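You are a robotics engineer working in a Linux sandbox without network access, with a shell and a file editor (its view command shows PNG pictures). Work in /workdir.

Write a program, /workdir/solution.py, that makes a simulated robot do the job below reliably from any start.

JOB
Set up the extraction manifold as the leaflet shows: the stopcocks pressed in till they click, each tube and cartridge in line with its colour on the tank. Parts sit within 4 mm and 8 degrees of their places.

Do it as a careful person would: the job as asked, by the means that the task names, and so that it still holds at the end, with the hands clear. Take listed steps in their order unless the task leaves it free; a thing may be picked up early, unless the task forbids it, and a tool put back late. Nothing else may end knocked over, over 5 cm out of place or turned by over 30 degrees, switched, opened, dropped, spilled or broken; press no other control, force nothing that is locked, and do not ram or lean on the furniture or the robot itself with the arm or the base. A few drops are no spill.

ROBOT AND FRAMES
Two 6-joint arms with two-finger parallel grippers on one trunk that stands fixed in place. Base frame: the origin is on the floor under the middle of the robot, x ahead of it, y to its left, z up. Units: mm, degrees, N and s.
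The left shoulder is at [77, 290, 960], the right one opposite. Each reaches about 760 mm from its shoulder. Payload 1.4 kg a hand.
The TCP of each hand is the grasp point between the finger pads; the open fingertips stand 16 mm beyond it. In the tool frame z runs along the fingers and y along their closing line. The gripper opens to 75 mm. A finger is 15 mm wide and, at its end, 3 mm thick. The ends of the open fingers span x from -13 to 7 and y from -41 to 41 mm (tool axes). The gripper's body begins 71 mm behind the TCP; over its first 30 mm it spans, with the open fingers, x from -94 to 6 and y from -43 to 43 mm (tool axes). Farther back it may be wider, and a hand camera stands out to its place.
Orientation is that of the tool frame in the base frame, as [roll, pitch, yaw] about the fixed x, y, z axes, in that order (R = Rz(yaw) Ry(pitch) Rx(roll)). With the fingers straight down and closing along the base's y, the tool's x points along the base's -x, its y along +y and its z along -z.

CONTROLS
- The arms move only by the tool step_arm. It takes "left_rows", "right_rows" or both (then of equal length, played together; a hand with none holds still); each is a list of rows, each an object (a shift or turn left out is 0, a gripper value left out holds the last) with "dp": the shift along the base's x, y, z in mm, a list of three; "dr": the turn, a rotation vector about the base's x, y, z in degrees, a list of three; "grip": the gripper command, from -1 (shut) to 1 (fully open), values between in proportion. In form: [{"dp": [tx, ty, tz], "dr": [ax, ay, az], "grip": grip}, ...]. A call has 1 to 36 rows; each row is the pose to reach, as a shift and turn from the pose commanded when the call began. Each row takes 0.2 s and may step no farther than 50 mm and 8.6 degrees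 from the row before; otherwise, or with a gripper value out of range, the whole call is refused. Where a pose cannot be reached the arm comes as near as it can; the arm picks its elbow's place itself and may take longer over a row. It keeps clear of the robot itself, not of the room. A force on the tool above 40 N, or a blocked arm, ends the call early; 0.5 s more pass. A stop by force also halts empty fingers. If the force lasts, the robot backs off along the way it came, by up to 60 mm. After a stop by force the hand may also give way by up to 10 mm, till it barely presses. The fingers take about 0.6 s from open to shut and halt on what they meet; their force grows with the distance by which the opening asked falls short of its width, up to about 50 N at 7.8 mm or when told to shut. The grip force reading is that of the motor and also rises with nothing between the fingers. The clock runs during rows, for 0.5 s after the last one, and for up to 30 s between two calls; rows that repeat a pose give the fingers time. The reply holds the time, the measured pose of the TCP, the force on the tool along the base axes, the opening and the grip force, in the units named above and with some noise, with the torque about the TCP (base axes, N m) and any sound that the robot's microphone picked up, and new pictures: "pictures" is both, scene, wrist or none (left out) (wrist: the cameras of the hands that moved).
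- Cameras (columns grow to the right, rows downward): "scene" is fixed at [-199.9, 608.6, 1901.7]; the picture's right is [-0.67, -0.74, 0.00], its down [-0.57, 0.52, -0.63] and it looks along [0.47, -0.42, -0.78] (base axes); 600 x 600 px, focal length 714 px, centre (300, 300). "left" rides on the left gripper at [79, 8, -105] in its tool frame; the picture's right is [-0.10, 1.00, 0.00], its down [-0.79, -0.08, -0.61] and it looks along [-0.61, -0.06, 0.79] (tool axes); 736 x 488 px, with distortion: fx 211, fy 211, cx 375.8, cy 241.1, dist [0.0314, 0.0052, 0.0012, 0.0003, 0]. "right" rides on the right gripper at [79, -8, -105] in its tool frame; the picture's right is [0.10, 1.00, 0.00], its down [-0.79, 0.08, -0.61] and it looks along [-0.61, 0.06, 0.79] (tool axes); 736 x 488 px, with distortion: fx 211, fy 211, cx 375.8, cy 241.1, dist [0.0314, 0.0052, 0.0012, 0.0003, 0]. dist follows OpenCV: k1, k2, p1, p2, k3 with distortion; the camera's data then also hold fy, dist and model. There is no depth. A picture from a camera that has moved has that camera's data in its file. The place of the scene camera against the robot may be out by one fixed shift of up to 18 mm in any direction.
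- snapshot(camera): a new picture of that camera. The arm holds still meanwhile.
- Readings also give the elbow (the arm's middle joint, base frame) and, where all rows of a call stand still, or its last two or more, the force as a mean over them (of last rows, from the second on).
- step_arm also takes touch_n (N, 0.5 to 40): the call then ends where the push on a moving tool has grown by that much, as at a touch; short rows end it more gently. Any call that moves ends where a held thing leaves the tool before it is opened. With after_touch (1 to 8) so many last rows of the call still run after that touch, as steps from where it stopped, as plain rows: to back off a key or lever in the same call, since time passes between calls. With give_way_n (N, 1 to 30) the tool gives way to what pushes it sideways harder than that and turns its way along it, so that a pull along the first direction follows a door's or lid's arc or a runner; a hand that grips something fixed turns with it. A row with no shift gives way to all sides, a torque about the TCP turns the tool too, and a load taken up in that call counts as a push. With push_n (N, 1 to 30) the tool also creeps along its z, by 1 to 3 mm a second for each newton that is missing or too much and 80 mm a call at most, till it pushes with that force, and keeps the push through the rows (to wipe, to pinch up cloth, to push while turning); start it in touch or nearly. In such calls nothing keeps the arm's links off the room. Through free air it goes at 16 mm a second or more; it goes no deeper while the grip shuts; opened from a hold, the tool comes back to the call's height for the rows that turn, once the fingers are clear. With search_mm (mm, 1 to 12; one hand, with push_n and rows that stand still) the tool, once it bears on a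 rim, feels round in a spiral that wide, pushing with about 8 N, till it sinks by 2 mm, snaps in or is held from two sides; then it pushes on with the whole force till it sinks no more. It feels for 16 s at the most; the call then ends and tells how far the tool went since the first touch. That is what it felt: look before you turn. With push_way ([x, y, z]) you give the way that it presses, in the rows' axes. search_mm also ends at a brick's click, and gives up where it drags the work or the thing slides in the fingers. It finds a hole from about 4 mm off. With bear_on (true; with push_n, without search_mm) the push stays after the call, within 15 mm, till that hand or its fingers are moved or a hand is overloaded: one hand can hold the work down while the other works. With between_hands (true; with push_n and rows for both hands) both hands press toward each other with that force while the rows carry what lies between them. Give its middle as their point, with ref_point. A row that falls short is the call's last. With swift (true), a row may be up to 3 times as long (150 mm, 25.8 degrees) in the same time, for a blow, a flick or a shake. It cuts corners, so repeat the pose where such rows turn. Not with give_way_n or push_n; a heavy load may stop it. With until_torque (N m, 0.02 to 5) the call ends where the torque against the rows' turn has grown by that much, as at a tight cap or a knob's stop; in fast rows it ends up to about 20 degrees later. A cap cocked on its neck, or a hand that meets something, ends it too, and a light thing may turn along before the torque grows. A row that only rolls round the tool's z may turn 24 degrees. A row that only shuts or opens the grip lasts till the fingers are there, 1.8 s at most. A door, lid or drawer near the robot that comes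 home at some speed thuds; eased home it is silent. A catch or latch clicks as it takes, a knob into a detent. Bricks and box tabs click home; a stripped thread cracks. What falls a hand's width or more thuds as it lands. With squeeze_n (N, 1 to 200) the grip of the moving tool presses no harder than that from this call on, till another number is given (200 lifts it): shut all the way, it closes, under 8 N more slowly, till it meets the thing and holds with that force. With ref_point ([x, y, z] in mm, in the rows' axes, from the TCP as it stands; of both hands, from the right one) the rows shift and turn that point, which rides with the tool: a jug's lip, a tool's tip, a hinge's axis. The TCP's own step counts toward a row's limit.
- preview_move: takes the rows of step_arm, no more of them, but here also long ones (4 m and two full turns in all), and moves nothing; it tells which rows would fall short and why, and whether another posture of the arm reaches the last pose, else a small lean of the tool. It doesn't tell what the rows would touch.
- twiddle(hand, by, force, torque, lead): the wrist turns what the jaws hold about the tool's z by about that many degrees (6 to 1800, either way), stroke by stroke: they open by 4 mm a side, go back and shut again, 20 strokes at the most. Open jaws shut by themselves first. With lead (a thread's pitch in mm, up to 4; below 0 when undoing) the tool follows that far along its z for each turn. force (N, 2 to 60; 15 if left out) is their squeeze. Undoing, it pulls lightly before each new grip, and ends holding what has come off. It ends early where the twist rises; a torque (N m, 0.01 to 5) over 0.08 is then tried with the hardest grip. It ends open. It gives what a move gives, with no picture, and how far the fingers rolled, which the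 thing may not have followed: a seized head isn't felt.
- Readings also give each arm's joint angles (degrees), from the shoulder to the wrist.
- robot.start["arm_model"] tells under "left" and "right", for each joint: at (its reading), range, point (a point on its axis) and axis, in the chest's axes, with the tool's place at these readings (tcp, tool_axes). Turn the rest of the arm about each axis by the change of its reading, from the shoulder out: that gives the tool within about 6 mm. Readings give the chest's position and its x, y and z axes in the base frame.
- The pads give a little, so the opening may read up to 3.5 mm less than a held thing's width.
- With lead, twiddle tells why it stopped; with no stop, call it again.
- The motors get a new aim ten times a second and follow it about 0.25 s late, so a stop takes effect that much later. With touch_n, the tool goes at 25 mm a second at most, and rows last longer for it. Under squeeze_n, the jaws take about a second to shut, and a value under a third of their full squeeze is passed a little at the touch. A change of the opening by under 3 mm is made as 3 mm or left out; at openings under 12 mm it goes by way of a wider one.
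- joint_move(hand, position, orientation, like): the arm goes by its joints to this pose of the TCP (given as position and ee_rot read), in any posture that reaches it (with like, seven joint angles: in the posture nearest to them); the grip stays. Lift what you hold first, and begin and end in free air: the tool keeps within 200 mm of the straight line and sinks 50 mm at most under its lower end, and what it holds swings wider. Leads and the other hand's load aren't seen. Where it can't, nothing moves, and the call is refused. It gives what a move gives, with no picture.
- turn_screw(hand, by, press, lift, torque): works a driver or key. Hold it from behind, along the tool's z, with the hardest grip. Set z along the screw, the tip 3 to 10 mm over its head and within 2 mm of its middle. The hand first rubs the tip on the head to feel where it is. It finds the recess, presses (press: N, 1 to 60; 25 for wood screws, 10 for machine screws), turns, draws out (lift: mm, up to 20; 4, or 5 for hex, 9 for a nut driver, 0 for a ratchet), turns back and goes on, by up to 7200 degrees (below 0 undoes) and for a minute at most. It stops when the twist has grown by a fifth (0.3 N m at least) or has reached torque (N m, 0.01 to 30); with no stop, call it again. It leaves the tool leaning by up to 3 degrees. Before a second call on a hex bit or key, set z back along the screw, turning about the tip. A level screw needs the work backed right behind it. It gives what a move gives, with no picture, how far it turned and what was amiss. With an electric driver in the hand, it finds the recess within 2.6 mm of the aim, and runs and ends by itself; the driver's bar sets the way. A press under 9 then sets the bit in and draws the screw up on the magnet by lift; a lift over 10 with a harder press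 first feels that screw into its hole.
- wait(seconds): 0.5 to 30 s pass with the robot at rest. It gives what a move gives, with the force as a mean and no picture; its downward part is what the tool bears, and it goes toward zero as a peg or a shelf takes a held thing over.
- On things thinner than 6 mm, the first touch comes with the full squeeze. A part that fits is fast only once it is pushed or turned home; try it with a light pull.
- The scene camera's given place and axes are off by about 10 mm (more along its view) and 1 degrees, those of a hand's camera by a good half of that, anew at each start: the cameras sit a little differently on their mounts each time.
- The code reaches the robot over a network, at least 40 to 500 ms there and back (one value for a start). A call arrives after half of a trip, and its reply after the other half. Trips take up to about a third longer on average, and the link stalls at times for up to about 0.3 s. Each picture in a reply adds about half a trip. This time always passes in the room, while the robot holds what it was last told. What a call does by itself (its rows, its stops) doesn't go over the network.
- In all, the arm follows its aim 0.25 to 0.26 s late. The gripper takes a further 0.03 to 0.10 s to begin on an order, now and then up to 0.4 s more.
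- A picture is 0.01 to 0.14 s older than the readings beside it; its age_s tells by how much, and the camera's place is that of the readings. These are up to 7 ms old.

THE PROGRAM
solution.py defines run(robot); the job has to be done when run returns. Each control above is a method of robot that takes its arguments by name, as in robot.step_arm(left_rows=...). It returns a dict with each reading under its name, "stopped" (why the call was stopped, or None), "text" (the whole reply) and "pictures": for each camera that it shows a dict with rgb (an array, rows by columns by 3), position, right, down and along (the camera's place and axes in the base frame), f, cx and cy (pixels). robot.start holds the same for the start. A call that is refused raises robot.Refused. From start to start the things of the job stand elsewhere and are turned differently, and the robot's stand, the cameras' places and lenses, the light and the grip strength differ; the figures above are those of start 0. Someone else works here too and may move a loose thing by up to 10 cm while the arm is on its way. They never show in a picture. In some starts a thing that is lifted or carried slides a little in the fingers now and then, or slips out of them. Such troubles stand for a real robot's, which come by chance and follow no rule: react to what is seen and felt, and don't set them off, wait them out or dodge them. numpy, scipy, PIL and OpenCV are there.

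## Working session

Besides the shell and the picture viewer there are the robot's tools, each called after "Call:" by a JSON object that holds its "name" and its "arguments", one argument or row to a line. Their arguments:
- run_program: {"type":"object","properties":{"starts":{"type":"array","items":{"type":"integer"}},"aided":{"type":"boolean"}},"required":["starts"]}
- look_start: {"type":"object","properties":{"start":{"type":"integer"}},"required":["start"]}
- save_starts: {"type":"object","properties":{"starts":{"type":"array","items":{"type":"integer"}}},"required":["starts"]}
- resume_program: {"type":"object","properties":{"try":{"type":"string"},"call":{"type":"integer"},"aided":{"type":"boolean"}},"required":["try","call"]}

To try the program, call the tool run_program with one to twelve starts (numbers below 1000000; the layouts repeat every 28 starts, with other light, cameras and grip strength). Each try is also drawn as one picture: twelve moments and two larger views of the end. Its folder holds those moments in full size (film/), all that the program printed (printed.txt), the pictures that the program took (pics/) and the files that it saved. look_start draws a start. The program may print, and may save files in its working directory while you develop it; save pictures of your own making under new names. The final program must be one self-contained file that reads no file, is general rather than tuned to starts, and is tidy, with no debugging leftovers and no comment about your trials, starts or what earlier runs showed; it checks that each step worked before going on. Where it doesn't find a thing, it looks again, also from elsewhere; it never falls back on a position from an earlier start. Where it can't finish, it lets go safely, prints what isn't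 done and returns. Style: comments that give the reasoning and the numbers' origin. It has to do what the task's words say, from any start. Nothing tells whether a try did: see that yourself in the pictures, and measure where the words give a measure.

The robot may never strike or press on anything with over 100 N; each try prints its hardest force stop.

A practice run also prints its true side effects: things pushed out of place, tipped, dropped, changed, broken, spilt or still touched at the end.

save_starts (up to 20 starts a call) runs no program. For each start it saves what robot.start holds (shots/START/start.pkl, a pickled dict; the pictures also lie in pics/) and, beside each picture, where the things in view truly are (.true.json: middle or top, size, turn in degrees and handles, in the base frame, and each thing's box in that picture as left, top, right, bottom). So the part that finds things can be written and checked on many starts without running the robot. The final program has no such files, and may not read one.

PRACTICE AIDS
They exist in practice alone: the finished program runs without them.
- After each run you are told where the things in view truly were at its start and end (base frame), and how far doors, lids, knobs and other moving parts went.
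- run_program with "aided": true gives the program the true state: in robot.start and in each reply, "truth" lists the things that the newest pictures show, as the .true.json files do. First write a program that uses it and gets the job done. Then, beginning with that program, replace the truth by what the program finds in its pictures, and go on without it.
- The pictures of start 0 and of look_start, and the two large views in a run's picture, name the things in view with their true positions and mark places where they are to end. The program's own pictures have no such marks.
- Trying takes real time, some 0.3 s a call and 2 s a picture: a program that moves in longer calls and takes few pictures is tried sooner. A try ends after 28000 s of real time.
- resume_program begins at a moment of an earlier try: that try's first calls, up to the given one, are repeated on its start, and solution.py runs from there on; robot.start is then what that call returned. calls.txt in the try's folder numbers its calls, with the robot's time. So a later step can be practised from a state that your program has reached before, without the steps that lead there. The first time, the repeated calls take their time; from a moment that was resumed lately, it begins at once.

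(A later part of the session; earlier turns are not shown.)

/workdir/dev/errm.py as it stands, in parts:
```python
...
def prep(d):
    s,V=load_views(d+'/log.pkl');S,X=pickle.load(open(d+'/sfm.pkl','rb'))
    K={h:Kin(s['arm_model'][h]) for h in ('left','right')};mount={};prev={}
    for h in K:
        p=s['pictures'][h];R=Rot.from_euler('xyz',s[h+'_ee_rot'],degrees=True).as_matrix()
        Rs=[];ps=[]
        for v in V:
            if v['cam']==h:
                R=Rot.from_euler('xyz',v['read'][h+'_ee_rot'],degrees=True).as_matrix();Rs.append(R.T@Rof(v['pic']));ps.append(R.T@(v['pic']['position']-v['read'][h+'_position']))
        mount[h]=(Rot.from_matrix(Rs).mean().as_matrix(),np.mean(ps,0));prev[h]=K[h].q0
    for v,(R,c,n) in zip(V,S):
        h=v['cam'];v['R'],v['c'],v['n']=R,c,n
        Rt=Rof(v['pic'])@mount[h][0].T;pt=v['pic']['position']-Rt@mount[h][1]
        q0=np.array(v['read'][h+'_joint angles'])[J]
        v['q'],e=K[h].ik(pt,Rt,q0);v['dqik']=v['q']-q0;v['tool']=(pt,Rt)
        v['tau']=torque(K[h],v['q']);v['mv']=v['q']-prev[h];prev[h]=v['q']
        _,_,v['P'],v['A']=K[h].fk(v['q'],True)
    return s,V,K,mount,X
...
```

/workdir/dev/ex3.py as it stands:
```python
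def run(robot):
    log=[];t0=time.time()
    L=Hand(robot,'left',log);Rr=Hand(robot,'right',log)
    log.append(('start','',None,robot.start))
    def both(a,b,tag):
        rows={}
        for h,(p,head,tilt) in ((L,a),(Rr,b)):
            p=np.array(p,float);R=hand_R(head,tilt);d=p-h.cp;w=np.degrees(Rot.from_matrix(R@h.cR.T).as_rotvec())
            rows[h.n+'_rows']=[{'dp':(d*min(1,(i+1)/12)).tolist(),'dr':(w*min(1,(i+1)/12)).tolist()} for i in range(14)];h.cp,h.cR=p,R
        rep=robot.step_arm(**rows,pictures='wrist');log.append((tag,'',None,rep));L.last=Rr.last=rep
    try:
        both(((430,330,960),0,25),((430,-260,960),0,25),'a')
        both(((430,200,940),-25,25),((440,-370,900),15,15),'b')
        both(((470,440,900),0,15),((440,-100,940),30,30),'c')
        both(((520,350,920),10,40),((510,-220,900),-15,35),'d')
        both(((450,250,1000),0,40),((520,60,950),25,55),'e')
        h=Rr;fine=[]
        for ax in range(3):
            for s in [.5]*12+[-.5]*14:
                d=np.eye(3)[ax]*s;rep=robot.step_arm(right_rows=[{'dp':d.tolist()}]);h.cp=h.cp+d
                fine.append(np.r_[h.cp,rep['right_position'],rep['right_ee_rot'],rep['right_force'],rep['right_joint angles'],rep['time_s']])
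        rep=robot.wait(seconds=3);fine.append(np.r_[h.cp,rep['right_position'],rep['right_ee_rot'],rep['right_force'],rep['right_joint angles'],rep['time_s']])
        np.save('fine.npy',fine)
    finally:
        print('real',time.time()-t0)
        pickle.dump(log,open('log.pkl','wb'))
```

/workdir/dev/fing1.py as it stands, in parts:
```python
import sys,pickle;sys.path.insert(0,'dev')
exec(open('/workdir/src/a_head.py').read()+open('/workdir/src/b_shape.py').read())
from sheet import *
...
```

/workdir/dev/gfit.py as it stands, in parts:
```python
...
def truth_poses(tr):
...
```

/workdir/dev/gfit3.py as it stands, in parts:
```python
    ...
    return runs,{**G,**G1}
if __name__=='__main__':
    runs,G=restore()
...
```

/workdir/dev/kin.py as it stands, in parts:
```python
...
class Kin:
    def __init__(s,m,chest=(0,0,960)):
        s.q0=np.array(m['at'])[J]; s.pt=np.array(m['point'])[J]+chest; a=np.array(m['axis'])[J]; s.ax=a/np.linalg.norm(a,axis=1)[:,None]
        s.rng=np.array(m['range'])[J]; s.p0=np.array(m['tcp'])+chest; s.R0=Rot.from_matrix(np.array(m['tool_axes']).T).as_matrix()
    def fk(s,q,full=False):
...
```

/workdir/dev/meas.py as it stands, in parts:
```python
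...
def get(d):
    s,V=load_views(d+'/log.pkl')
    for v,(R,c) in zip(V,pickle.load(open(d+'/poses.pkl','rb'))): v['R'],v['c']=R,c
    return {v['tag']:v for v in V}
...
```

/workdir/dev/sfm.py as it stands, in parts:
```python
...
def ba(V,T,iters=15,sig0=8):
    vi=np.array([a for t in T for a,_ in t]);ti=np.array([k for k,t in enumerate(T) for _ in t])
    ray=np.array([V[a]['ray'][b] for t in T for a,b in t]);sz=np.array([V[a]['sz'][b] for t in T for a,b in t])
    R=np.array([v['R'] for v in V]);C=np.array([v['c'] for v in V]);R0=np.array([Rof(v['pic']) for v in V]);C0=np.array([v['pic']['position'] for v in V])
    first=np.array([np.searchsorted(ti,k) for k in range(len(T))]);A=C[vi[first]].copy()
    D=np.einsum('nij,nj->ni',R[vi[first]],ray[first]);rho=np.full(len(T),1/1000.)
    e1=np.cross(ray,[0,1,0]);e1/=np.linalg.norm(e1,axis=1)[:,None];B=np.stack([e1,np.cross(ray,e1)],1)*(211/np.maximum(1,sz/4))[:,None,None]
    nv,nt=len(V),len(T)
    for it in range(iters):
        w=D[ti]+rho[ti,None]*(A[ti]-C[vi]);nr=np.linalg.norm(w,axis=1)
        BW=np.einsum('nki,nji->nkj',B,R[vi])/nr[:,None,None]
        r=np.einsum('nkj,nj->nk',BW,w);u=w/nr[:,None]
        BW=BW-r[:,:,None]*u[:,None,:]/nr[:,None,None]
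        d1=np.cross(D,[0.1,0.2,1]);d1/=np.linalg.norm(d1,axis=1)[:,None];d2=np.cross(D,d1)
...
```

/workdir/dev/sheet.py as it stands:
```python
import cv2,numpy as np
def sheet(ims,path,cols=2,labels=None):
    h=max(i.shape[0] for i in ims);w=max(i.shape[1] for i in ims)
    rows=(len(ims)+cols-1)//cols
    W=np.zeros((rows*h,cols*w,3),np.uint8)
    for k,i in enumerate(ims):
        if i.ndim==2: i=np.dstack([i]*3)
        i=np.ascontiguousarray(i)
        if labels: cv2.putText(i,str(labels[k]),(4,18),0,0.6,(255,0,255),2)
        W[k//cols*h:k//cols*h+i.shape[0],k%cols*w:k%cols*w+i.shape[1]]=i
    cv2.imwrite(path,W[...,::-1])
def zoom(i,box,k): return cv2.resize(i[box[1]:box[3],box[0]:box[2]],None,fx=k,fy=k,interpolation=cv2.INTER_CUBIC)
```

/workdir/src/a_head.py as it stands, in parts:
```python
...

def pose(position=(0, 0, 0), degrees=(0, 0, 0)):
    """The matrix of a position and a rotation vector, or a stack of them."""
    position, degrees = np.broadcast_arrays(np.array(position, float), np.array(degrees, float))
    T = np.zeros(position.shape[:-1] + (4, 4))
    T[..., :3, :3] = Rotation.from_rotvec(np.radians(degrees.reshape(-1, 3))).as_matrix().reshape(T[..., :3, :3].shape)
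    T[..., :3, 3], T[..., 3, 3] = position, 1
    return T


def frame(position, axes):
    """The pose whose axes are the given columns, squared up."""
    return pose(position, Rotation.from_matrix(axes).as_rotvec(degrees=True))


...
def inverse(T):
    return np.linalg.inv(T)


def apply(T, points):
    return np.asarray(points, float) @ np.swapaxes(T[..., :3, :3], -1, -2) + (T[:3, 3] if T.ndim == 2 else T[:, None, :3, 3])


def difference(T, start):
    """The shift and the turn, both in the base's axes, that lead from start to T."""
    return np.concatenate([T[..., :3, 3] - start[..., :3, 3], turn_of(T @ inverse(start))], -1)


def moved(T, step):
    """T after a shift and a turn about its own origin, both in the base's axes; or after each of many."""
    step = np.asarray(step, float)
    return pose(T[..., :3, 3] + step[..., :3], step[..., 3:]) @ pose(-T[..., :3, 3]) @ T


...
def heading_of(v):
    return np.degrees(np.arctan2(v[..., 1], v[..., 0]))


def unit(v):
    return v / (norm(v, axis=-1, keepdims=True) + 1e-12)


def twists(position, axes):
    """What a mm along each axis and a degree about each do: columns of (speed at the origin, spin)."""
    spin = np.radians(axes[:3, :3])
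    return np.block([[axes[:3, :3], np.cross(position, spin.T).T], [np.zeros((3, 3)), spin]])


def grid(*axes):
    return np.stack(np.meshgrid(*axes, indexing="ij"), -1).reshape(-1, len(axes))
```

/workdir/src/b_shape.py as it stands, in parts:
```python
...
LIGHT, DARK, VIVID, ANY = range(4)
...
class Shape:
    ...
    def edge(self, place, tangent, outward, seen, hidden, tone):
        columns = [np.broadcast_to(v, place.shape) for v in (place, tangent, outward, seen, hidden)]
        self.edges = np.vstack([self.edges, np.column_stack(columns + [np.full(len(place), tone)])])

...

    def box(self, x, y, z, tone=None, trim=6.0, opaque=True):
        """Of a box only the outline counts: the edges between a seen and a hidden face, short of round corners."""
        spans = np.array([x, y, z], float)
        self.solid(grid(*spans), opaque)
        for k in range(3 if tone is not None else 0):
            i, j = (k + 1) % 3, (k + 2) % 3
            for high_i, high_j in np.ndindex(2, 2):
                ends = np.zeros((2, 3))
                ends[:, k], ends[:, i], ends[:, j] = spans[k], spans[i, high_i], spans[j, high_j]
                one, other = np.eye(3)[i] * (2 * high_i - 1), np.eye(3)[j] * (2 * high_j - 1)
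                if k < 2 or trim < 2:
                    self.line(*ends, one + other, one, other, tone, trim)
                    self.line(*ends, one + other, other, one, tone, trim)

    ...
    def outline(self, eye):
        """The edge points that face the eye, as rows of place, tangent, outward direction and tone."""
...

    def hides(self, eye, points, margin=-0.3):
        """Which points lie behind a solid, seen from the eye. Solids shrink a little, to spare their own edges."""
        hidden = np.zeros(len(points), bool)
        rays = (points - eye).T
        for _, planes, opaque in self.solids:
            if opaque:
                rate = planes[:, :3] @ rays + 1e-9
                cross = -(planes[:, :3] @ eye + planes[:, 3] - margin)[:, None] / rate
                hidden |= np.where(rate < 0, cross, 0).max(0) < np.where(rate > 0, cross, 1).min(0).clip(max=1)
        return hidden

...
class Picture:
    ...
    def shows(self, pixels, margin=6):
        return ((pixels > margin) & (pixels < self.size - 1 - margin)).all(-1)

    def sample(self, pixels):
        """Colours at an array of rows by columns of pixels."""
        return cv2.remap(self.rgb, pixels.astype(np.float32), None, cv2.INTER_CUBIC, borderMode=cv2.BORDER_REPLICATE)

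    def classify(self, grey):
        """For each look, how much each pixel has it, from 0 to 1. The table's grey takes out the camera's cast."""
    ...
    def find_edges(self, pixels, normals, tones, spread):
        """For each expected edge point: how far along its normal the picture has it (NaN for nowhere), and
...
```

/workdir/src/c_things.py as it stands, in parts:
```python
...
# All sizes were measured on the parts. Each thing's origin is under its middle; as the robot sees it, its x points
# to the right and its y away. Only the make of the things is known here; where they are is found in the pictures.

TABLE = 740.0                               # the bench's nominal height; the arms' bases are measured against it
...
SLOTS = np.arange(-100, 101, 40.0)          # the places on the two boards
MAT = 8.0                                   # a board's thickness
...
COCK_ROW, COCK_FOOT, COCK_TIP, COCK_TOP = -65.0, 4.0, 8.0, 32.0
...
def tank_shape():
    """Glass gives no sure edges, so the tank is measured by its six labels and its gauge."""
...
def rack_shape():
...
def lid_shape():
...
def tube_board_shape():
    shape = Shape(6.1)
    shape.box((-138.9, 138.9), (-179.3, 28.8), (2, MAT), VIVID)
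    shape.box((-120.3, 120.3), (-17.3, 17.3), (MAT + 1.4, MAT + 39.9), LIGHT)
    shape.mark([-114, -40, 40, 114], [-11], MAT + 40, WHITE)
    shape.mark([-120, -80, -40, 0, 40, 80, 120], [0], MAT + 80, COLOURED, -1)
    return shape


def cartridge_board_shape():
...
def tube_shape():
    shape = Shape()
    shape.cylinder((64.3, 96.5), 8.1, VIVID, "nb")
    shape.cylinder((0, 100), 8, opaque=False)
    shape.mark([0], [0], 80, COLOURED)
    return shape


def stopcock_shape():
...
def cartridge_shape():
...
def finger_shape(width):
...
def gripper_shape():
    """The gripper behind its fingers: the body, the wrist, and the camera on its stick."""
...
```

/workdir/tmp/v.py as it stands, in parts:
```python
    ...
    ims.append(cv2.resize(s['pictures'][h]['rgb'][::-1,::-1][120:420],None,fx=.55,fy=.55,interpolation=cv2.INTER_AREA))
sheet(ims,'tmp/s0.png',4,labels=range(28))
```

```bash
cd /workdir && sed -i 's/shape.cylinder((0, 100), 8, opaque=False)/shape.cylinder((0, 100), 8)/' src/c_things.py && cat > src/d_world.py <<'E'
# ---------------------------------------------------------------- what is known, and how well

class Belief:
    """All that is not known exactly, as the mean and covariance of one Kalman filter."""

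    def __init__(self):
        self.mean, self.cov = np.zeros(0), np.zeros((0, 0))

    def add(self, sigmas):
        self.cov = block_diag(self.cov, np.diag(np.square(sigmas)))
        self.mean = np.r_[self.mean, np.zeros(len(sigmas))]
        return slice(len(self.mean) - len(sigmas), len(self.mean))

    def loosen(self, slot, sigmas):
        self.cov[slot, slot] += np.diag(np.square(sigmas))

    def fade(self, slot, keep, sigmas):
        """Keeps that share of what is known of a slot and fills up with fresh doubt."""
        self.mean[slot] *= keep
        self.cov[slot] *= keep
        self.cov[:, slot] *= keep
        self.loosen(slot, np.sqrt(1 - keep ** 2) * np.array(sigmas))


class Arm:
    """Where an arm's tool and camera truly are, given its readings.

    The readings are off by a shifted base, an offset in each joint, a sag that grows with each joint's load, and a
    small rest that changes as the arm moves. The filter learns all of these from the pictures."""

    REST = [0.6] * 3 + [0.1] * 3
    SOFTNESS = np.array([0, 0.03, 0.03, 0.35, 0.9, 0])     # degrees per N m
    MASSES = np.array([1.2, 0.85, 0.46, 0.35, 0.75])       # kg: upper arm, forearm, two wrist links, hand

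    def __init__(self, belief, name, start):
        self.belief, self.name = belief, name
        model = start["arm_model"][name]
        self.joints = [k for k, (low, high) in enumerate(model["range"]) if high > low]
        self.zero, self.limits, points, axes = (np.array(model[key], float)[self.joints]
                                                for key in ("at", "range", "point", "axis"))
        chest = frame(start["chest position"], np.transpose(start["chest axes"]))
        self.points, self.axes = apply(chest, points), unit(axes) @ chest[:3, :3].T
        self.home = chest @ frame(model["tcp"], np.transpose(model["tool_axes"]))
        self.base = belief.add([8, 5, 8, 0.4, 0.8, 0.2])
        self.offsets = belief.add([1.2, 1.5, 1.5, 2.5, 1.5, 1.5])
        self.softness = belief.add([0.001, 0.02, 0.02, 0.1, 0.4, 0.001])
        self.mount = belief.add([4, 4, 7, 0.5, 0.5, 0.5])
        self.rest = belief.add(self.REST)
        self.bloom = belief.add([0.15])     # pixels by which light spreads over an edge
        self.load = 0.0
        self.reading = None
        self.read(start)
        data = start["pictures"][name]
        self.lens = inverse(self.reading) @ frame(data["position"], np.transpose([data[k] for k in ("right", "down", "along")]))

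    def read(self, reply):
        turn = Rotation.from_euler("xyz", reply[self.name + "_ee_rot"], degrees=True).as_rotvec(degrees=True)
        reading = pose(reply[self.name + "_position"], turn)
        if self.reading is not None:
            step = difference(reading, self.reading)
            # Gear play turns over within the first millimetres of a move; the remainder changes with the posture.
            travel = norm(step[:3]) + 4 * norm(step[3:])
            self.belief.fade(self.rest, np.exp(-0.02 - 0.2 * np.tanh(travel / 4) - travel / 150), self.REST)
        self.reading = reading
        self.angles = np.array(reply[self.name + "_joint angles"], float)[self.joints]
        self.width = reply[self.name + "_width"]
        self.force = np.array(reply.get(self.name + "_mean force", reply[self.name + "_force"]))

    def links(self, angles):
        """For rows of joint angles: the tool's pose, and a point and the axis of each joint."""
        turns = pose(self.points, (angles - self.zero)[..., None] * self.axes) @ pose(-self.points)
        for k in range(1, 6):
            turns[:, k] = turns[:, k - 1] @ turns[:, k]
        axes = np.einsum("nkij,kj->nki", turns[..., :3, :3], self.axes)
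        return turns[:, 5] @ self.home, np.einsum("nkij,kj->nki", turns[..., :3, :3], self.points) + turns[..., :3, 3], axes

    def torques(self, angles):
        tool, points, axes = self.links(angles)
        centres = np.concatenate([(points[:, 1:4] + points[:, 2:5]) / 2, points[:, 5:],
                                  apply(tool, [(-44, 0, -110), (0, 0, 0)])], 1)
        weights = -9.81e-3 * np.outer(np.r_[self.MASSES, self.load], Z)
        moments = np.cross(centres[:, None] - points[:, :, None], weights)
        return np.einsum("njlk,njk,jl->nj", moments, axes, np.triu(np.ones((6, 6)), -1))

    def true_angles(self, angles):
        mean = self.belief.mean
        return angles + mean[self.offsets] + (self.SOFTNESS + mean[self.softness]) * self.torques(angles)

    def stand(self):
        return moved(pose(self.points[0]), self.belief.mean[self.base]) @ pose(-self.points[0])

    def error(self, angles):
        """What turns a read pose into the true one, at rows of joint angles."""
        return self.stand() @ self.links(self.true_angles(angles))[0] @ inverse(self.links(angles)[0])

    def place(self):
        """The tool's true pose, and its twist per unit of each unknown."""
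        angles, stand = self.angles[None], self.stand()
        _, points, axes = self.links(self.true_angles(angles))
        points, spins = apply(stand, points[0]), np.radians(axes[0] @ stand[:3, :3].T)
        T = moved(self.error(angles)[0] @ self.reading, self.belief.mean[self.rest])
        rate = np.zeros((6, len(self.belief.mean)))
        rate[:, self.base] = twists(points[0], np.eye(3))
        rate[:, self.offsets] = np.hstack([np.cross(points, spins), spins]).T
        rate[:, self.softness] = rate[:, self.offsets] * self.torques(angles)
        rate[:, self.rest] = twists(T[:3, 3], np.eye(3))
        return T, rate

    def camera(self):
        T, rate = self.place()
        T = T @ self.lens @ pose(*self.belief.mean[self.mount].reshape(2, 3))
        rate[:, self.mount] = twists(T[:3, 3], T)
        return T, rate

    def solve(self, goals):
        """The joint angles that bring the true tool to each goal, and by how many mm each is missed."""
        angles = np.tile(self.angles, (len(goals), 1))
        scale = np.array([1, 1, 1, 3.5, 3.5, 3.5])      # a degree counts as its arc at the hand's length
        for k in range(24):
            if k in (0, 12):
                wanted = inverse(self.error(angles)) @ goals
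            tool, points, axes = self.links(angles)
            miss = difference(wanted, tool) * scale
            rate = np.concatenate([np.cross(np.radians(axes), tool[:, None, :3, 3] - points), axes], 2) * scale
            step = np.linalg.solve(rate @ rate.swapaxes(1, 2) + 0.02 * np.eye(6), rate @ miss[..., None])[..., 0]
            step *= np.minimum(1, 20 / (np.abs(step).max(1, keepdims=True) + 1e-9))
            angles = np.clip(angles + step, self.limits[:, 0] + 3, self.limits[:, 1] - 3)
        return angles, norm(miss, axis=1)


class Thing:
    """A rigid thing that rests on the table, on another thing, or in a hand."""

    def __init__(self, world, name, shape, mass=0.0):
        self.belief, self.name, self.shape, self.mass = world.belief, name, shape, mass
        self.slot = self.belief.add([0.02] * 6)
        self.parent, self.local = None, np.eye(4)
        self.found = False
        self.votes = np.zeros((len(shape.marks), 3))    # how blue, green and yellow its marks have looked
        world.things.append(self)

    def put(self, parent, local, sigmas):
        """Expects it at that pose on the parent, give or take that many mm and degrees along its own axes."""
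        self.parent, self.local = parent, local
        self.belief.fade(self.slot, 0, sigmas)

    def place(self):
        T, rate = self.parent.place() if self.parent else (np.eye(4), np.zeros((6, len(self.belief.mean))))
        expected = T @ self.local
        T = expected @ pose(*self.belief.mean[self.slot].reshape(2, 3))
        rate = rate.copy()
        rate[:, self.slot] = twists(T[:3, 3], expected)
        return T, rate

    def pose(self):
        return self.place()[0]

    def known(self):
        return self.found and (not isinstance(self.parent, Thing) or self.parent.known())


class World:
    """Fits the things' outlines to the pictures, and thereby the arms' errors too."""

    def __init__(self):
        self.belief, self.things = Belief(), []
        self.random = np.random.default_rng(0)

    def hidden(self, eye, points, owners):
        """Which points, each on the thing with that index, cannot be seen from the eye."""
        hidden = np.zeros(len(points), bool)
        for index, thing in enumerate(self.things):
            if thing.known():
                back = inverse(thing.pose())
                hidden |= thing.shape.hides(apply(back, eye), apply(back, points), np.where(owners == index, -0.3, 0.5)[None])
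        return hidden

    def outlines(self, camera, picture, things):
        """For the edge points that the camera should see: owner, place, pixel, normal, tone, and how many pixels
        each moves along its normal per mm."""
        eye, back = camera[:3, 3], inverse(camera)
        rows = [np.zeros((0, 11))]
        for thing in things:
            T = thing.pose()
            own = thing.shape.outline(apply(inverse(T), eye))
            rows.append(np.column_stack([apply(T, own[:, :3]), own[:, 3:6] @ T[:3, :3].T, own[:, 6:9] @ T[:3, :3].T,
                                         own[:, 9], np.full(len(own), self.things.index(thing))]))
        rows = np.vstack(rows)
        seen = apply(back, rows[:, :3])
        # Beyond 480 mm the parts are too few pixels wide to tell one edge from the next.
        rows = rows[(seen[:, 2] > 30) & (norm(seen, axis=1) < 480) & picture.shows(picture.pixels(seen))]
        rows = rows[~self.hidden(eye, rows[:, :3], rows[:, 10])]
        places = rows[:, :3]
        pixels = picture.pixels(apply(back, places))
        slopes = np.stack([(picture.pixels(apply(back, places + 0.1 * axis)) - pixels) / 0.1 for axis in (X, Y, Z)], 2)
        normals = unit(np.einsum("nij,nj->ni", slopes, rows[:, 3:6]))[:, ::-1] * (1, -1)
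        normals *= np.sign(np.einsum("ni,nij,nj->n", normals, slopes, rows[:, 6:9]))[:, None]
        return rows[:, 10].astype(int), places, pixels, normals, rows[:, 9].astype(int), np.einsum("ni,nij->nj", normals, slopes)

    def fit(self, arm, picture, things, prior, widest):
        """One update of the filter, iterated from the present mean with a narrowing search for each edge.

        Returns the new covariance and, for each thing, how many edge points were due and how many agree."""
        belief = self.belief
        information = inverse(belief.cov)
        for narrowing in (1, 0.8, 0.55, 0.35, 0.2, 0.1, 0.1):
            camera, camera_rate = arm.camera()
            owners, places, pixels, normals, tones, slopes = self.outlines(camera, picture, things)
            total, pull, tally = information.copy(), information @ (prior - belief.mean), {}
            for index in np.unique(owners):
                thing, own = self.things[index], owners == index
                rate = np.vstack([thing.place()[1] - camera_rate, np.eye(len(prior))[arm.bloom]])
                rows = np.column_stack([slopes[own], np.cross(places[own], slopes[own]), np.ones(own.sum())])
                doubt = np.sqrt(((rows @ (rate @ belief.cov @ rate.T)) * rows).sum(1))
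                spread = np.hypot(np.minimum(1.3 * doubt, widest) * narrowing, 0.8)
                offsets, rows[:, 6] = picture.find_edges(pixels[own], normals[own], tones[own], spread)
                misses = np.nan_to_num(offsets - rows[:, 6] * belief.mean[arm.bloom], nan=1e3)
                noise = np.hypot(0.5 * spread, 0.2 * norm(slopes[own], axis=1))
                # A thing's edge points share their errors: together they count as 30 at the most.
                weights = min(1, 30 / own.sum()) / (1 + (misses / noise) ** 2 / 2) ** 2 / noise ** 2
                total += rate.T @ (rows.T * weights @ rows) @ rate
                pull += rate.T @ (rows.T @ (weights * misses))
                tally[thing] = (own.sum(), (np.abs(misses) < 2 * noise).sum())
            belief.mean = belief.mean + np.linalg.solve(total, pull)
        cov = inverse(total)
        return (cov + cov.T) / 2, tally

    def doubt(self, arm, thing):
        """The shift and turn of a thing against a camera, per unit of each unknown, and their covariance."""
        T, rate = thing.place()
        rate = np.linalg.solve(twists(T[:3, 3], np.eye(3)), rate - arm.camera()[1])
        return rate, rate @ self.belief.cov @ rate.T

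    def absorb(self, arm, picture):
        """Learns from all the things whose outlines can be foreseen well. Returns the share of each that agrees."""
        eye, prior, shares = arm.camera()[0][:3, 3], self.belief.mean, {}
        things = [thing for thing in self.things if thing.known() and
                  np.sqrt(np.trace(self.doubt(arm, thing)[1][:3, :3])) < 0.04 * norm(thing.pose()[:3, 3] - eye)]
        while True:
            self.belief.mean = prior
            cov, tally = self.fit(arm, picture, things, prior, 8)
            shares.update({thing: agree / due for thing, (due, agree) in tally.items() if due >= 10})
            # What has been moved would only mislead: fit again without it.
            astray = [thing for thing in things if shares.get(thing, 1) < 0.35]
            if not astray:
                self.belief.cov = cov
                return shares
            things = [thing for thing in things if thing not in astray]

    def family(self, thing):
        return [thing] + [member for child in self.things if child.parent is thing and child.found
                          for member in self.family(child)]

    def guesses(self, arm, picture, thing, count):
        """The poses within its doubt at which a thing's marks suit the picture best, in the camera's frame."""
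        T, back = thing.pose(), inverse(arm.camera()[0])
        marks = [(apply(inverse(T) @ member.pose(), place), look, sign)
                 for member in self.family(thing) for place, look, sign in member.shape.marks]
        kinds = [(look, sign) for _, look, sign in marks]
        maps = {look: cv2.GaussianBlur(picture.looks[look], (0, 0), 1.5) for look, _ in kinds}
        root = np.linalg.cholesky(self.doubt(arm, thing)[1])

        def score(draws):
            poses, total = (back @ moved(T, draws @ root.T))[:, :3], -0.002 * (draws ** 2).sum(1)
            for place, look, sign in marks:
                pixels = picture.pixels(poses @ np.r_[place, 1])
                column, row = np.clip(pixels.round(), 0, picture.size - 1).astype(int).T
                total += sign * np.where(picture.shows(pixels), maps[look][row, column], 0.3) / kinds.count((look, sign)) ** 0.5
            return total

        draws = self.random.uniform(-2, 2, (count, 6))
        draws = draws[np.argsort(-score(draws))[:600]]
        # Each of the best climbs by itself, so that a row's likeness to itself one place on cannot win.
        for size in np.geomspace(8, 1, 12):
            trials = draws + self.random.normal(size=(12,) + draws.shape) * np.minimum(
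                size * np.array([1, 1, 1, 0.5, 0.5, 0.5]) / np.diag(root), 0.5) * (np.arange(12) > 0)[:, None, None]
            scores = score(trials.reshape(-1, 6)).reshape(12, -1)
            draws = trials[scores.argmax(0), np.arange(len(draws))]
        steps, best = (draws @ root.T)[np.argsort(-scores.max(0))], []
        while len(steps) and len(best) < 3:
            best.append(back @ moved(T, steps[0]))
            steps = steps[norm((steps - steps[0]) * (1, 1, 0.3, 0.3, 0.3, 1), axis=1) > 10]
        return best

    def search(self, arm, picture, thing, count=150000):
        """Looks for a thing anywhere within its doubt. Returns whether it was found."""
        belief, was_found = self.belief, thing.found
        prior, results = belief.mean, []
        thing.found = True
        for guess in self.guesses(arm, picture, thing, count):
            belief.mean = prior
            for _ in range(3):
                rate, cov = self.doubt(arm, thing)
                belief.mean = belief.mean + belief.cov @ rate.T @ np.linalg.solve(
                    cov, difference(arm.camera()[0] @ guess, thing.pose()))
            cov, tally = self.fit(arm, picture, self.family(thing), prior, 5)
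            due, agree = np.sum([(0, 0)] + list(tally.values()), 0)
            results.append((agree / (due + 15), belief.mean, cov))
        self.last_shares = [round(result[0], 2) for result in results]
        share, mean, cov = max(results, key=lambda result: result[0])
        belief.mean, belief.cov, thing.found = (mean, cov, True) if share > 0.55 else (prior, belief.cov, was_found)
        return share > 0.55

    def see(self, arm, data):
        picture, back = Picture(data), inverse(arm.camera()[0])
        table = apply(back, grid(np.arange(330, 660, 15.0), np.arange(-400, 450, 15.0), [TABLE]))
        pixels = picture.pixels(table)
        pixels = pixels[picture.shows(pixels) & (table[:, 2] > 0)]
        if len(pixels) > 100 or not hasattr(arm, "grey"):
            arm.grey = np.median(picture.sample(pixels[None])[0], 0)
        picture.classify(arm.grey)
        return picture

    def read_colours(self, arm, picture, things):
        camera = arm.camera()[0]
        for thing in things:
            if thing.shape.marks:
                places = apply(thing.pose(), [place for place, _, _ in thing.shape.marks])
                pixels = picture.pixels(apply(inverse(camera), places))
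                # The marks lie inside their parts, so look at them from a little nearer.
                nearer = places + 14 * unit(camera[:3, 3] - places)
                clear = picture.shows(pixels) & ~self.hidden(camera[:3, 3], nearer, np.full(len(places), -1))
                column, row = pixels[clear].round().astype(int).T
                thing.votes[clear] += picture.looks[:3, row, column].T


E
cat > dev/off1.py <<'E'
import sys,pickle,time;sys.path.insert(0,'dev')
for f in 'a_head b_shape c_things d_world'.split(): exec(compile(open(f'src/{f}.py').read(),f,'exec'))
from sheet import *
np.set_printoptions(precision=2,suppress=True,linewidth=190)
def draw(W,arm,pic,k=2):
    im=cv2.resize(pic.rgb.astype(np.uint8),None,fx=k,fy=k,interpolation=cv2.INTER_CUBIC)
    for p in W.outlines(arm.camera()[0],pic,[t for t in W.things if t.known()])[2]: cv2.circle(im,tuple(int(round(a)) for a in (p+.5)*k-.5),1 if k>2 else 0,(255,0,255),-1)
    return im[::-1,::-1]
class S: pass
def setup(start):
    s=S();W=s.W=World();s.arms={h:Arm(W.belief,h,start) for h in('left','right')};s.fing={}
    for h,a in s.arms.items():
        s.fing[h]=Thing(W,'fingers',finger_shape(75));g=Thing(W,'gripper',gripper_shape())
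        for t in (s.fing[h],g): t.parent=a;t.found=True
    s.T={}
    for n,sh,p in (('tubes',tube_board_shape(),(540,330,0)),('lid',lid_shape(),(470,330,MAT)),('carts',cartridge_board_shape(),(480,-280,0)),('rack',rack_shape(),(540,-280,MAT)),('tank',tank_shape(),(520,30,0))):
        t=s.T[n]=Thing(W,n,sh);t.put(None,pose(np.add(p,TABLE*Z),-90*Z),[80,80,.2,.05,.05,20])
    for n,sh,par,y,z in (('tube',tube_shape(),'tubes',0,0),('cart',cartridge_shape(),'carts',0,0),('cock',stopcock_shape(),'carts',COCK_ROW,COCK_FOOT)):
        for x in SLOTS:
            t=Thing(W,n,sh);t.put(s.T[par],pose((x,y,MAT+z)),[.3,.3,.2,.3,.3,2 if n=='cock' else .02]);t.found=True
    return s
if __name__=='__main__':
  for d in sys.argv[1:]:
    log=pickle.load(open(d+'/log.pkl','rb'));s=setup(log[0][3]);W=s.W;ims=[]
    want={'left':['tubes','lid','tank'],'right':['carts','rack','tank']}
    for tag,_,_,rep in log:
        for h,a in s.arms.items():
            if tag!='start': a.read(rep)
        for h,a in s.arms.items():
            t0=time.time();pic=W.see(a,rep['pictures'][h]);out=''
            if tag=='start':
                cov,tal=W.fit(a,pic,[s.fing[h]],W.belief.mean,10);W.belief.cov=cov;print(h,list(tal.values()),W.belief.mean[a.mount]);continue
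            sh=W.absorb(a,pic)
            for n in want[h]:
                if s.T[n] not in sh: out+=' %s %s %s'%(n,W.search(a,pic,s.T[n]),[float(v) for v in W.last_shares])
            by={}
            for t,v in sh.items(): by.setdefault(t.name,[]).append(v)
            print(tag,h[0],'%.1fs'%(time.time()-t0),' '.join('%s %.2f'%(k,min(v)) for k,v in by.items()),'|',out)
            W.read_colours(a,pic,sh)
            if tag in 'ad': ims.append(draw(W,a,pic)[300:900,200:1250])
    print({n:(t.pose()[:3,3],round(heading_of(t.pose()[:3,0]),1)) for n,t in s.T.items()})
    print([''.join('BGY'[t.votes[0].argmax()] for t in W.things if t.name==n) for n in('tube','cart')],s.T['tank'].votes[:6].argmax(1))
    sheet(ims,'tmp/s0.png',2)
E
python dev/off1.py runs/005_start1
```

```text
Traceback (most recent call last):
  File "/workdir/dev/off1.py", line 32, in <module>
    cov,tal=W.fit(a,pic,[s.fing[h]],W.belief.mean,10);W.belief.cov=cov;print(h,list(tal.values()),W.belief.mean[a.mount]);continue
            ~~~~~^^^^^^^^^^^^^^^^^^^^^^^^^^^^^^^^^^^^
  File "d_world", line 208, in fit
  File "d_world", line 192, in outlines
  File "d_world", line 175, in hidden
  File "b_shape", line 97, in hides
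ValueError: operands could not be broadcast together with shapes (6,) (1,94) 
```

```bash
cd /workdir && python - <<'E'
import re
s=open('src/b_shape.py').read()
s=s.replace('''    def hides(self, eye, points, margin=-0.3):
        """Which points lie behind a solid, seen from the eye. Solids shrink a little, to spare their own edges."""''','''    def hides(self, eye, points, margins):
        """Which points lie behind a solid, seen from the eye, with the solids grown by each point's margin."""''')
s=s.replace("cross = -(planes[:, :3] @ eye + planes[:, 3] - margin)[:, None] / rate","cross = (margins - (planes[:, :3] @ eye + planes[:, 3])[:, None]) / rate")
open('src/b_shape.py','w').write(s)
s=open('src/d_world.py').read()
s=s.replace("np.where(owners == index, -0.3, 0.5)[None])","np.where(owners == index, -0.3, 0.5))")
open('src/d_world.py','w').write(s)
E
python dev/off1.py runs/005_start1
```

```text
left [(np.int64(70), np.int64(70))] [ 4.3   2.64  5.48 -0.07  0.11 -0.07]
right [(np.int64(70), np.int64(70))] [-1.6  -0.34 -0.65 -0.    0.06 -0.04]
a l 5.6s fingers 1.00 |  tubes True [0.7, 0.71, 0.71] lid True [0.48, 0.87, 0.18] tank True [0.91, 0.32, 0.13]
a r 5.4s fingers 1.00 |  carts True [0.45, 0.72, 0.41] rack True [0.84, 0.52, 0.51] tank True [0.9, 0.89]
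b l 0.7s fingers 1.00 tubes 0.60 lid 0.83 tank 0.94 tube 0.85 cart 0.68 | 
b r 0.8s fingers 1.00 carts 0.61 rack 0.86 tank 0.91 cart 0.68 cock 0.55 | 
c l 0.7s fingers 1.00 tubes 0.92 lid 0.87 tank 0.92 tube 0.83 | 
c r 1.3s fingers 1.00 tubes 0.04 lid 0.90 carts 1.00 rack 0.85 tank 0.97 cart 0.64 | 
d l 3.1s fingers 0.94 tubes 0.67 tube 0.85 |  lid False [0.0] tank False [0.0]
d r 0.7s fingers 1.00 carts 1.00 rack 0.87 tank 1.00 cart 0.64 | 
e l 0.7s fingers 0.93 tubes 0.67 lid 1.00 tank 0.96 tube 0.85 | 
e r 3.6s fingers 0.50 tubes 0.25 lid 1.00 tank 1.00 tube 0.68 |  carts False [0.0] rack False [0.0]
{'tubes': (array([539.04, 358.5 , 740.03]), np.float64(-82.5)), 'lid': (array([415.02, 342.19, 747.86]), np.float64(-82.5)), 'carts': (array([ 446.25, -261.5 ,  740.05]), np.float64(-88.3)), 'rack': (array([ 556.54, -258.47,  747.97]), np.float64(-88.3)), 'tank': (array([542.72,  44.53, 740.09]), np.float64(-89.2))}
['GBYGBY', 'GYBGYB'] [0 0 1 1 2 2]
```

View /workdir/tmp/s0.png

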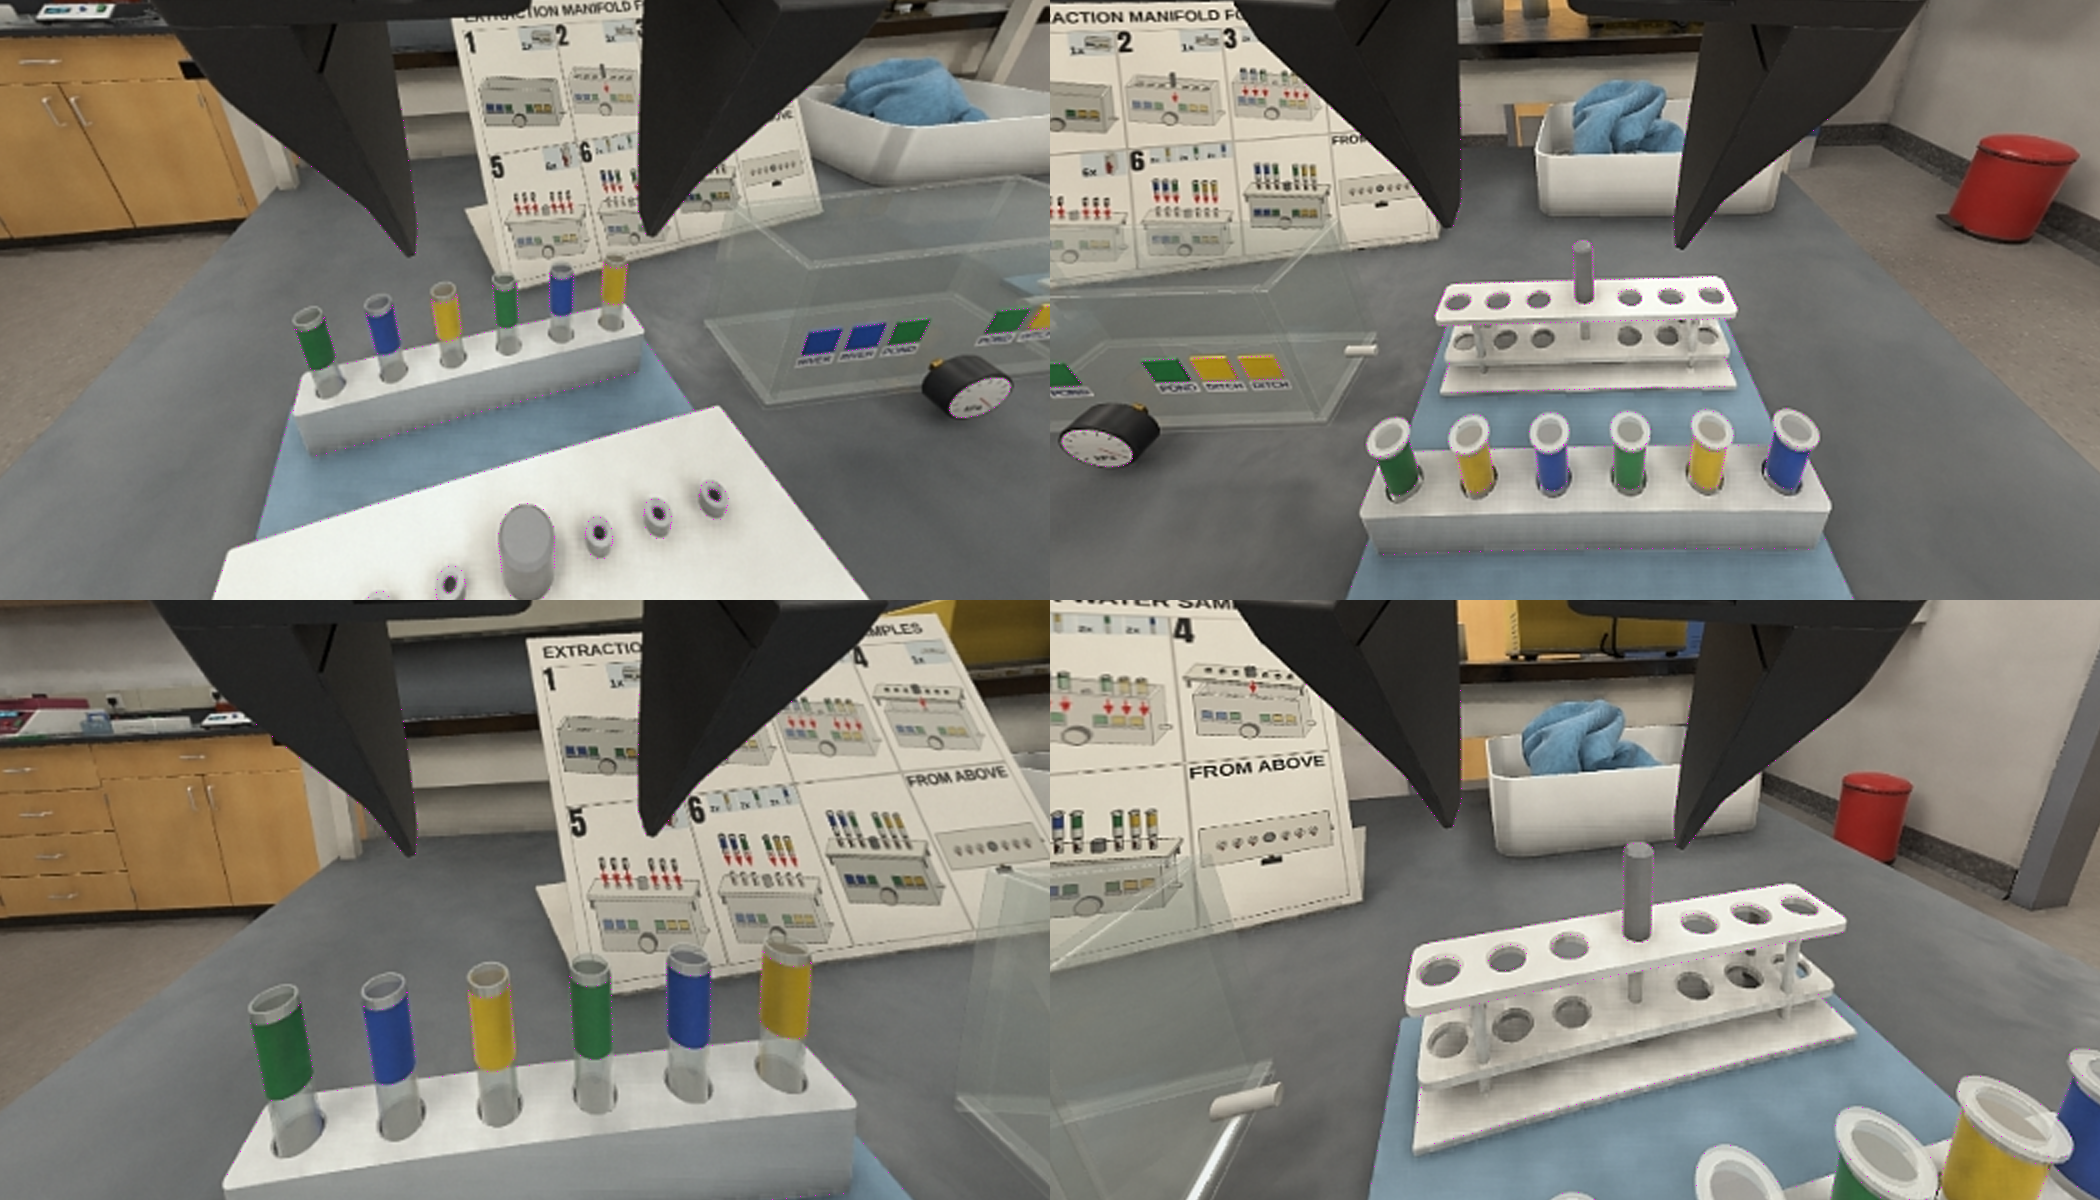

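```bash
cd /workdir && python - <<'E'
s=open('src/b_shape.py').read()
s=s.replace('def box(self, x, y, z, tone=None, trim=6.0, opaque=True):','def box(self, x, y, z, tone=None, trim=6.0, opaque=True, foot=True):')
s=s.replace('''the edges between a seen and a hidden face, short of round corners."""''','''the edges between a seen and a hidden face, short of round corners.

        Without foot, the lower edges are left out: what stands on a surface meets it in its own shadow."""''')
s=s.replace("                if k < 2 or trim < 2:","                if trim < 2 or k < 2 and (foot or ends[0, 2] == z[1]):")
open('src/b_shape.py','w').write(s)
s=open('src/c_things.py').read()
import re
s=s.replace("(2, MAT), VIVID)","(0, MAT), VIVID, foot=False)")
s=re.sub(r"\(MAT \+ 1.4, (MAT \+ [\d.]+)\), LIGHT\)",r"(MAT, \1), LIGHT, foot=False)",s)
open('src/c_things.py','w').write(s)
s=open('dev/off1.py').read()
s=s.replace("if s.T[n] not in sh:","if s.T[n] not in sh and (tag=='a' or not s.T[n].found):")
s=s.replace("print(h,list(tal.values()),W.belief.mean[a.mount]);","print(h,[(int(a),int(b)) for a,b in tal.values()],end=' ');")
s=s.replace("            print(tag,h[0]","            if tag=='a' or out or any(min(v)<.5 for v in by.values()): print(tag,h[0]")
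s=s.replace("    print({n:(t.pose()[:3,3],round(heading_of(t.pose()[:3,0]),1)) for n,t in s.T.items()})","""    from gfit import truth_poses
    B=truth_poses(log[0][3]['truth']);B['tank']=B['tank']@pose([-3,12.5,0])
    print(' '.join('%s %s'%(n,difference(t.pose(),B[n])[[0,1,5]].round(1)) for n,t in s.T.items()))""")
open('dev/off1.py','w').write(s)
E
(python dev/off1.py runs/005_start{1,4,9,10,11,14} > tmp/o1.txt 2>&1 &  python dev/off1.py runs/005_start{18,19,21,24,25,27} > tmp/o2.txt 2>&1; wait); cat tmp/o1.txt tmp/o2.txt | cut -c1-170
```

```text
left [(70, 70)] right [(70, 70)] a l 7.2s fingers 1.00 |  tubes True [0.79, 0.79, 0.79] lid True [0.4, 0.86, 0.18] tank True [0.91, 0.4, 0.34]
a r 7.6s fingers 1.00 |  carts True [0.45, 0.77, 0.42] rack True [0.84, 0.52, 0.51] tank True [0.9, 0.89]
e r 1.2s fingers 0.45 tubes 0.62 lid 1.00 tank 1.00 tube 0.68 | 
Traceback (most recent call last):
  File "/workdir/dev/off1.py", line 42, in <module>
    B=truth_poses(log[0][3]['truth']);B['tank']=B['tank']@pose([-3,12.5,0])
  File "/workdir/dev/gfit.py", line 15, in truth_poses
    B=dict(tank=one('manifold tank'),rack=one('manifold rack'),lid=one('manifold lid'),tubes=row('collection tube'),carts=row('extraction cartridge'))
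                ~~~^^^^^^^^^^^^^^^^^
  File "/workdir/dev/gfit.py", line 11, in one
    t=by[n][0];return pose([*t['centre'][:2],t['foot_top_z'][0]],turn([0,0,t['yaw']]))
                                                                 ^^^^
NameError: name 'turn' is not defined
left [(70, 69)] right [(70, 69)] a l 8.2s fingers 1.00 |  tubes True [0.76, 0.76, 0.76] lid True [0.83, 0.42, 0.08] tank True [0.91, 0.38, 0.27]
a r 7.2s fingers 1.00 |  carts True [0.71, 0.71, 0.55] rack True [0.81, 0.47, 0.53] tank True [0.89, 0.89]
b r 1.0s fingers 0.99 carts 0.68 rack 0.91 tank 0.91 cart 0.55 cock 0.49 | 
e r 0.9s fingers 0.11 tubes 0.46 lid 1.00 tank 1.00 tube 0.26 | 
Traceback (most recent call last):
  File "/workdir/dev/off1.py", line 42, in <module>
    B=truth_poses(log[0][3]['truth']);B['tank']=B['tank']@pose([-3,12.5,0])
  File "/workdir/dev/gfit.py", line 15, in truth_poses
    B=dict(tank=one('manifold tank'),rack=one('manifold rack'),lid=one('manifold lid'),tubes=row('collection tube'),carts=row('extraction cartridge'))
                ~~~^^^^^^^^^^^^^^^^^
  File "/workdir/dev/gfit.py", line 11, in one
    t=by[n][0];return pose([*t['centre'][:2],t['foot_top_z'][0]],turn([0,0,t['yaw']]))
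                                                                 ^^^^
NameError: name 'turn' is not defined
```

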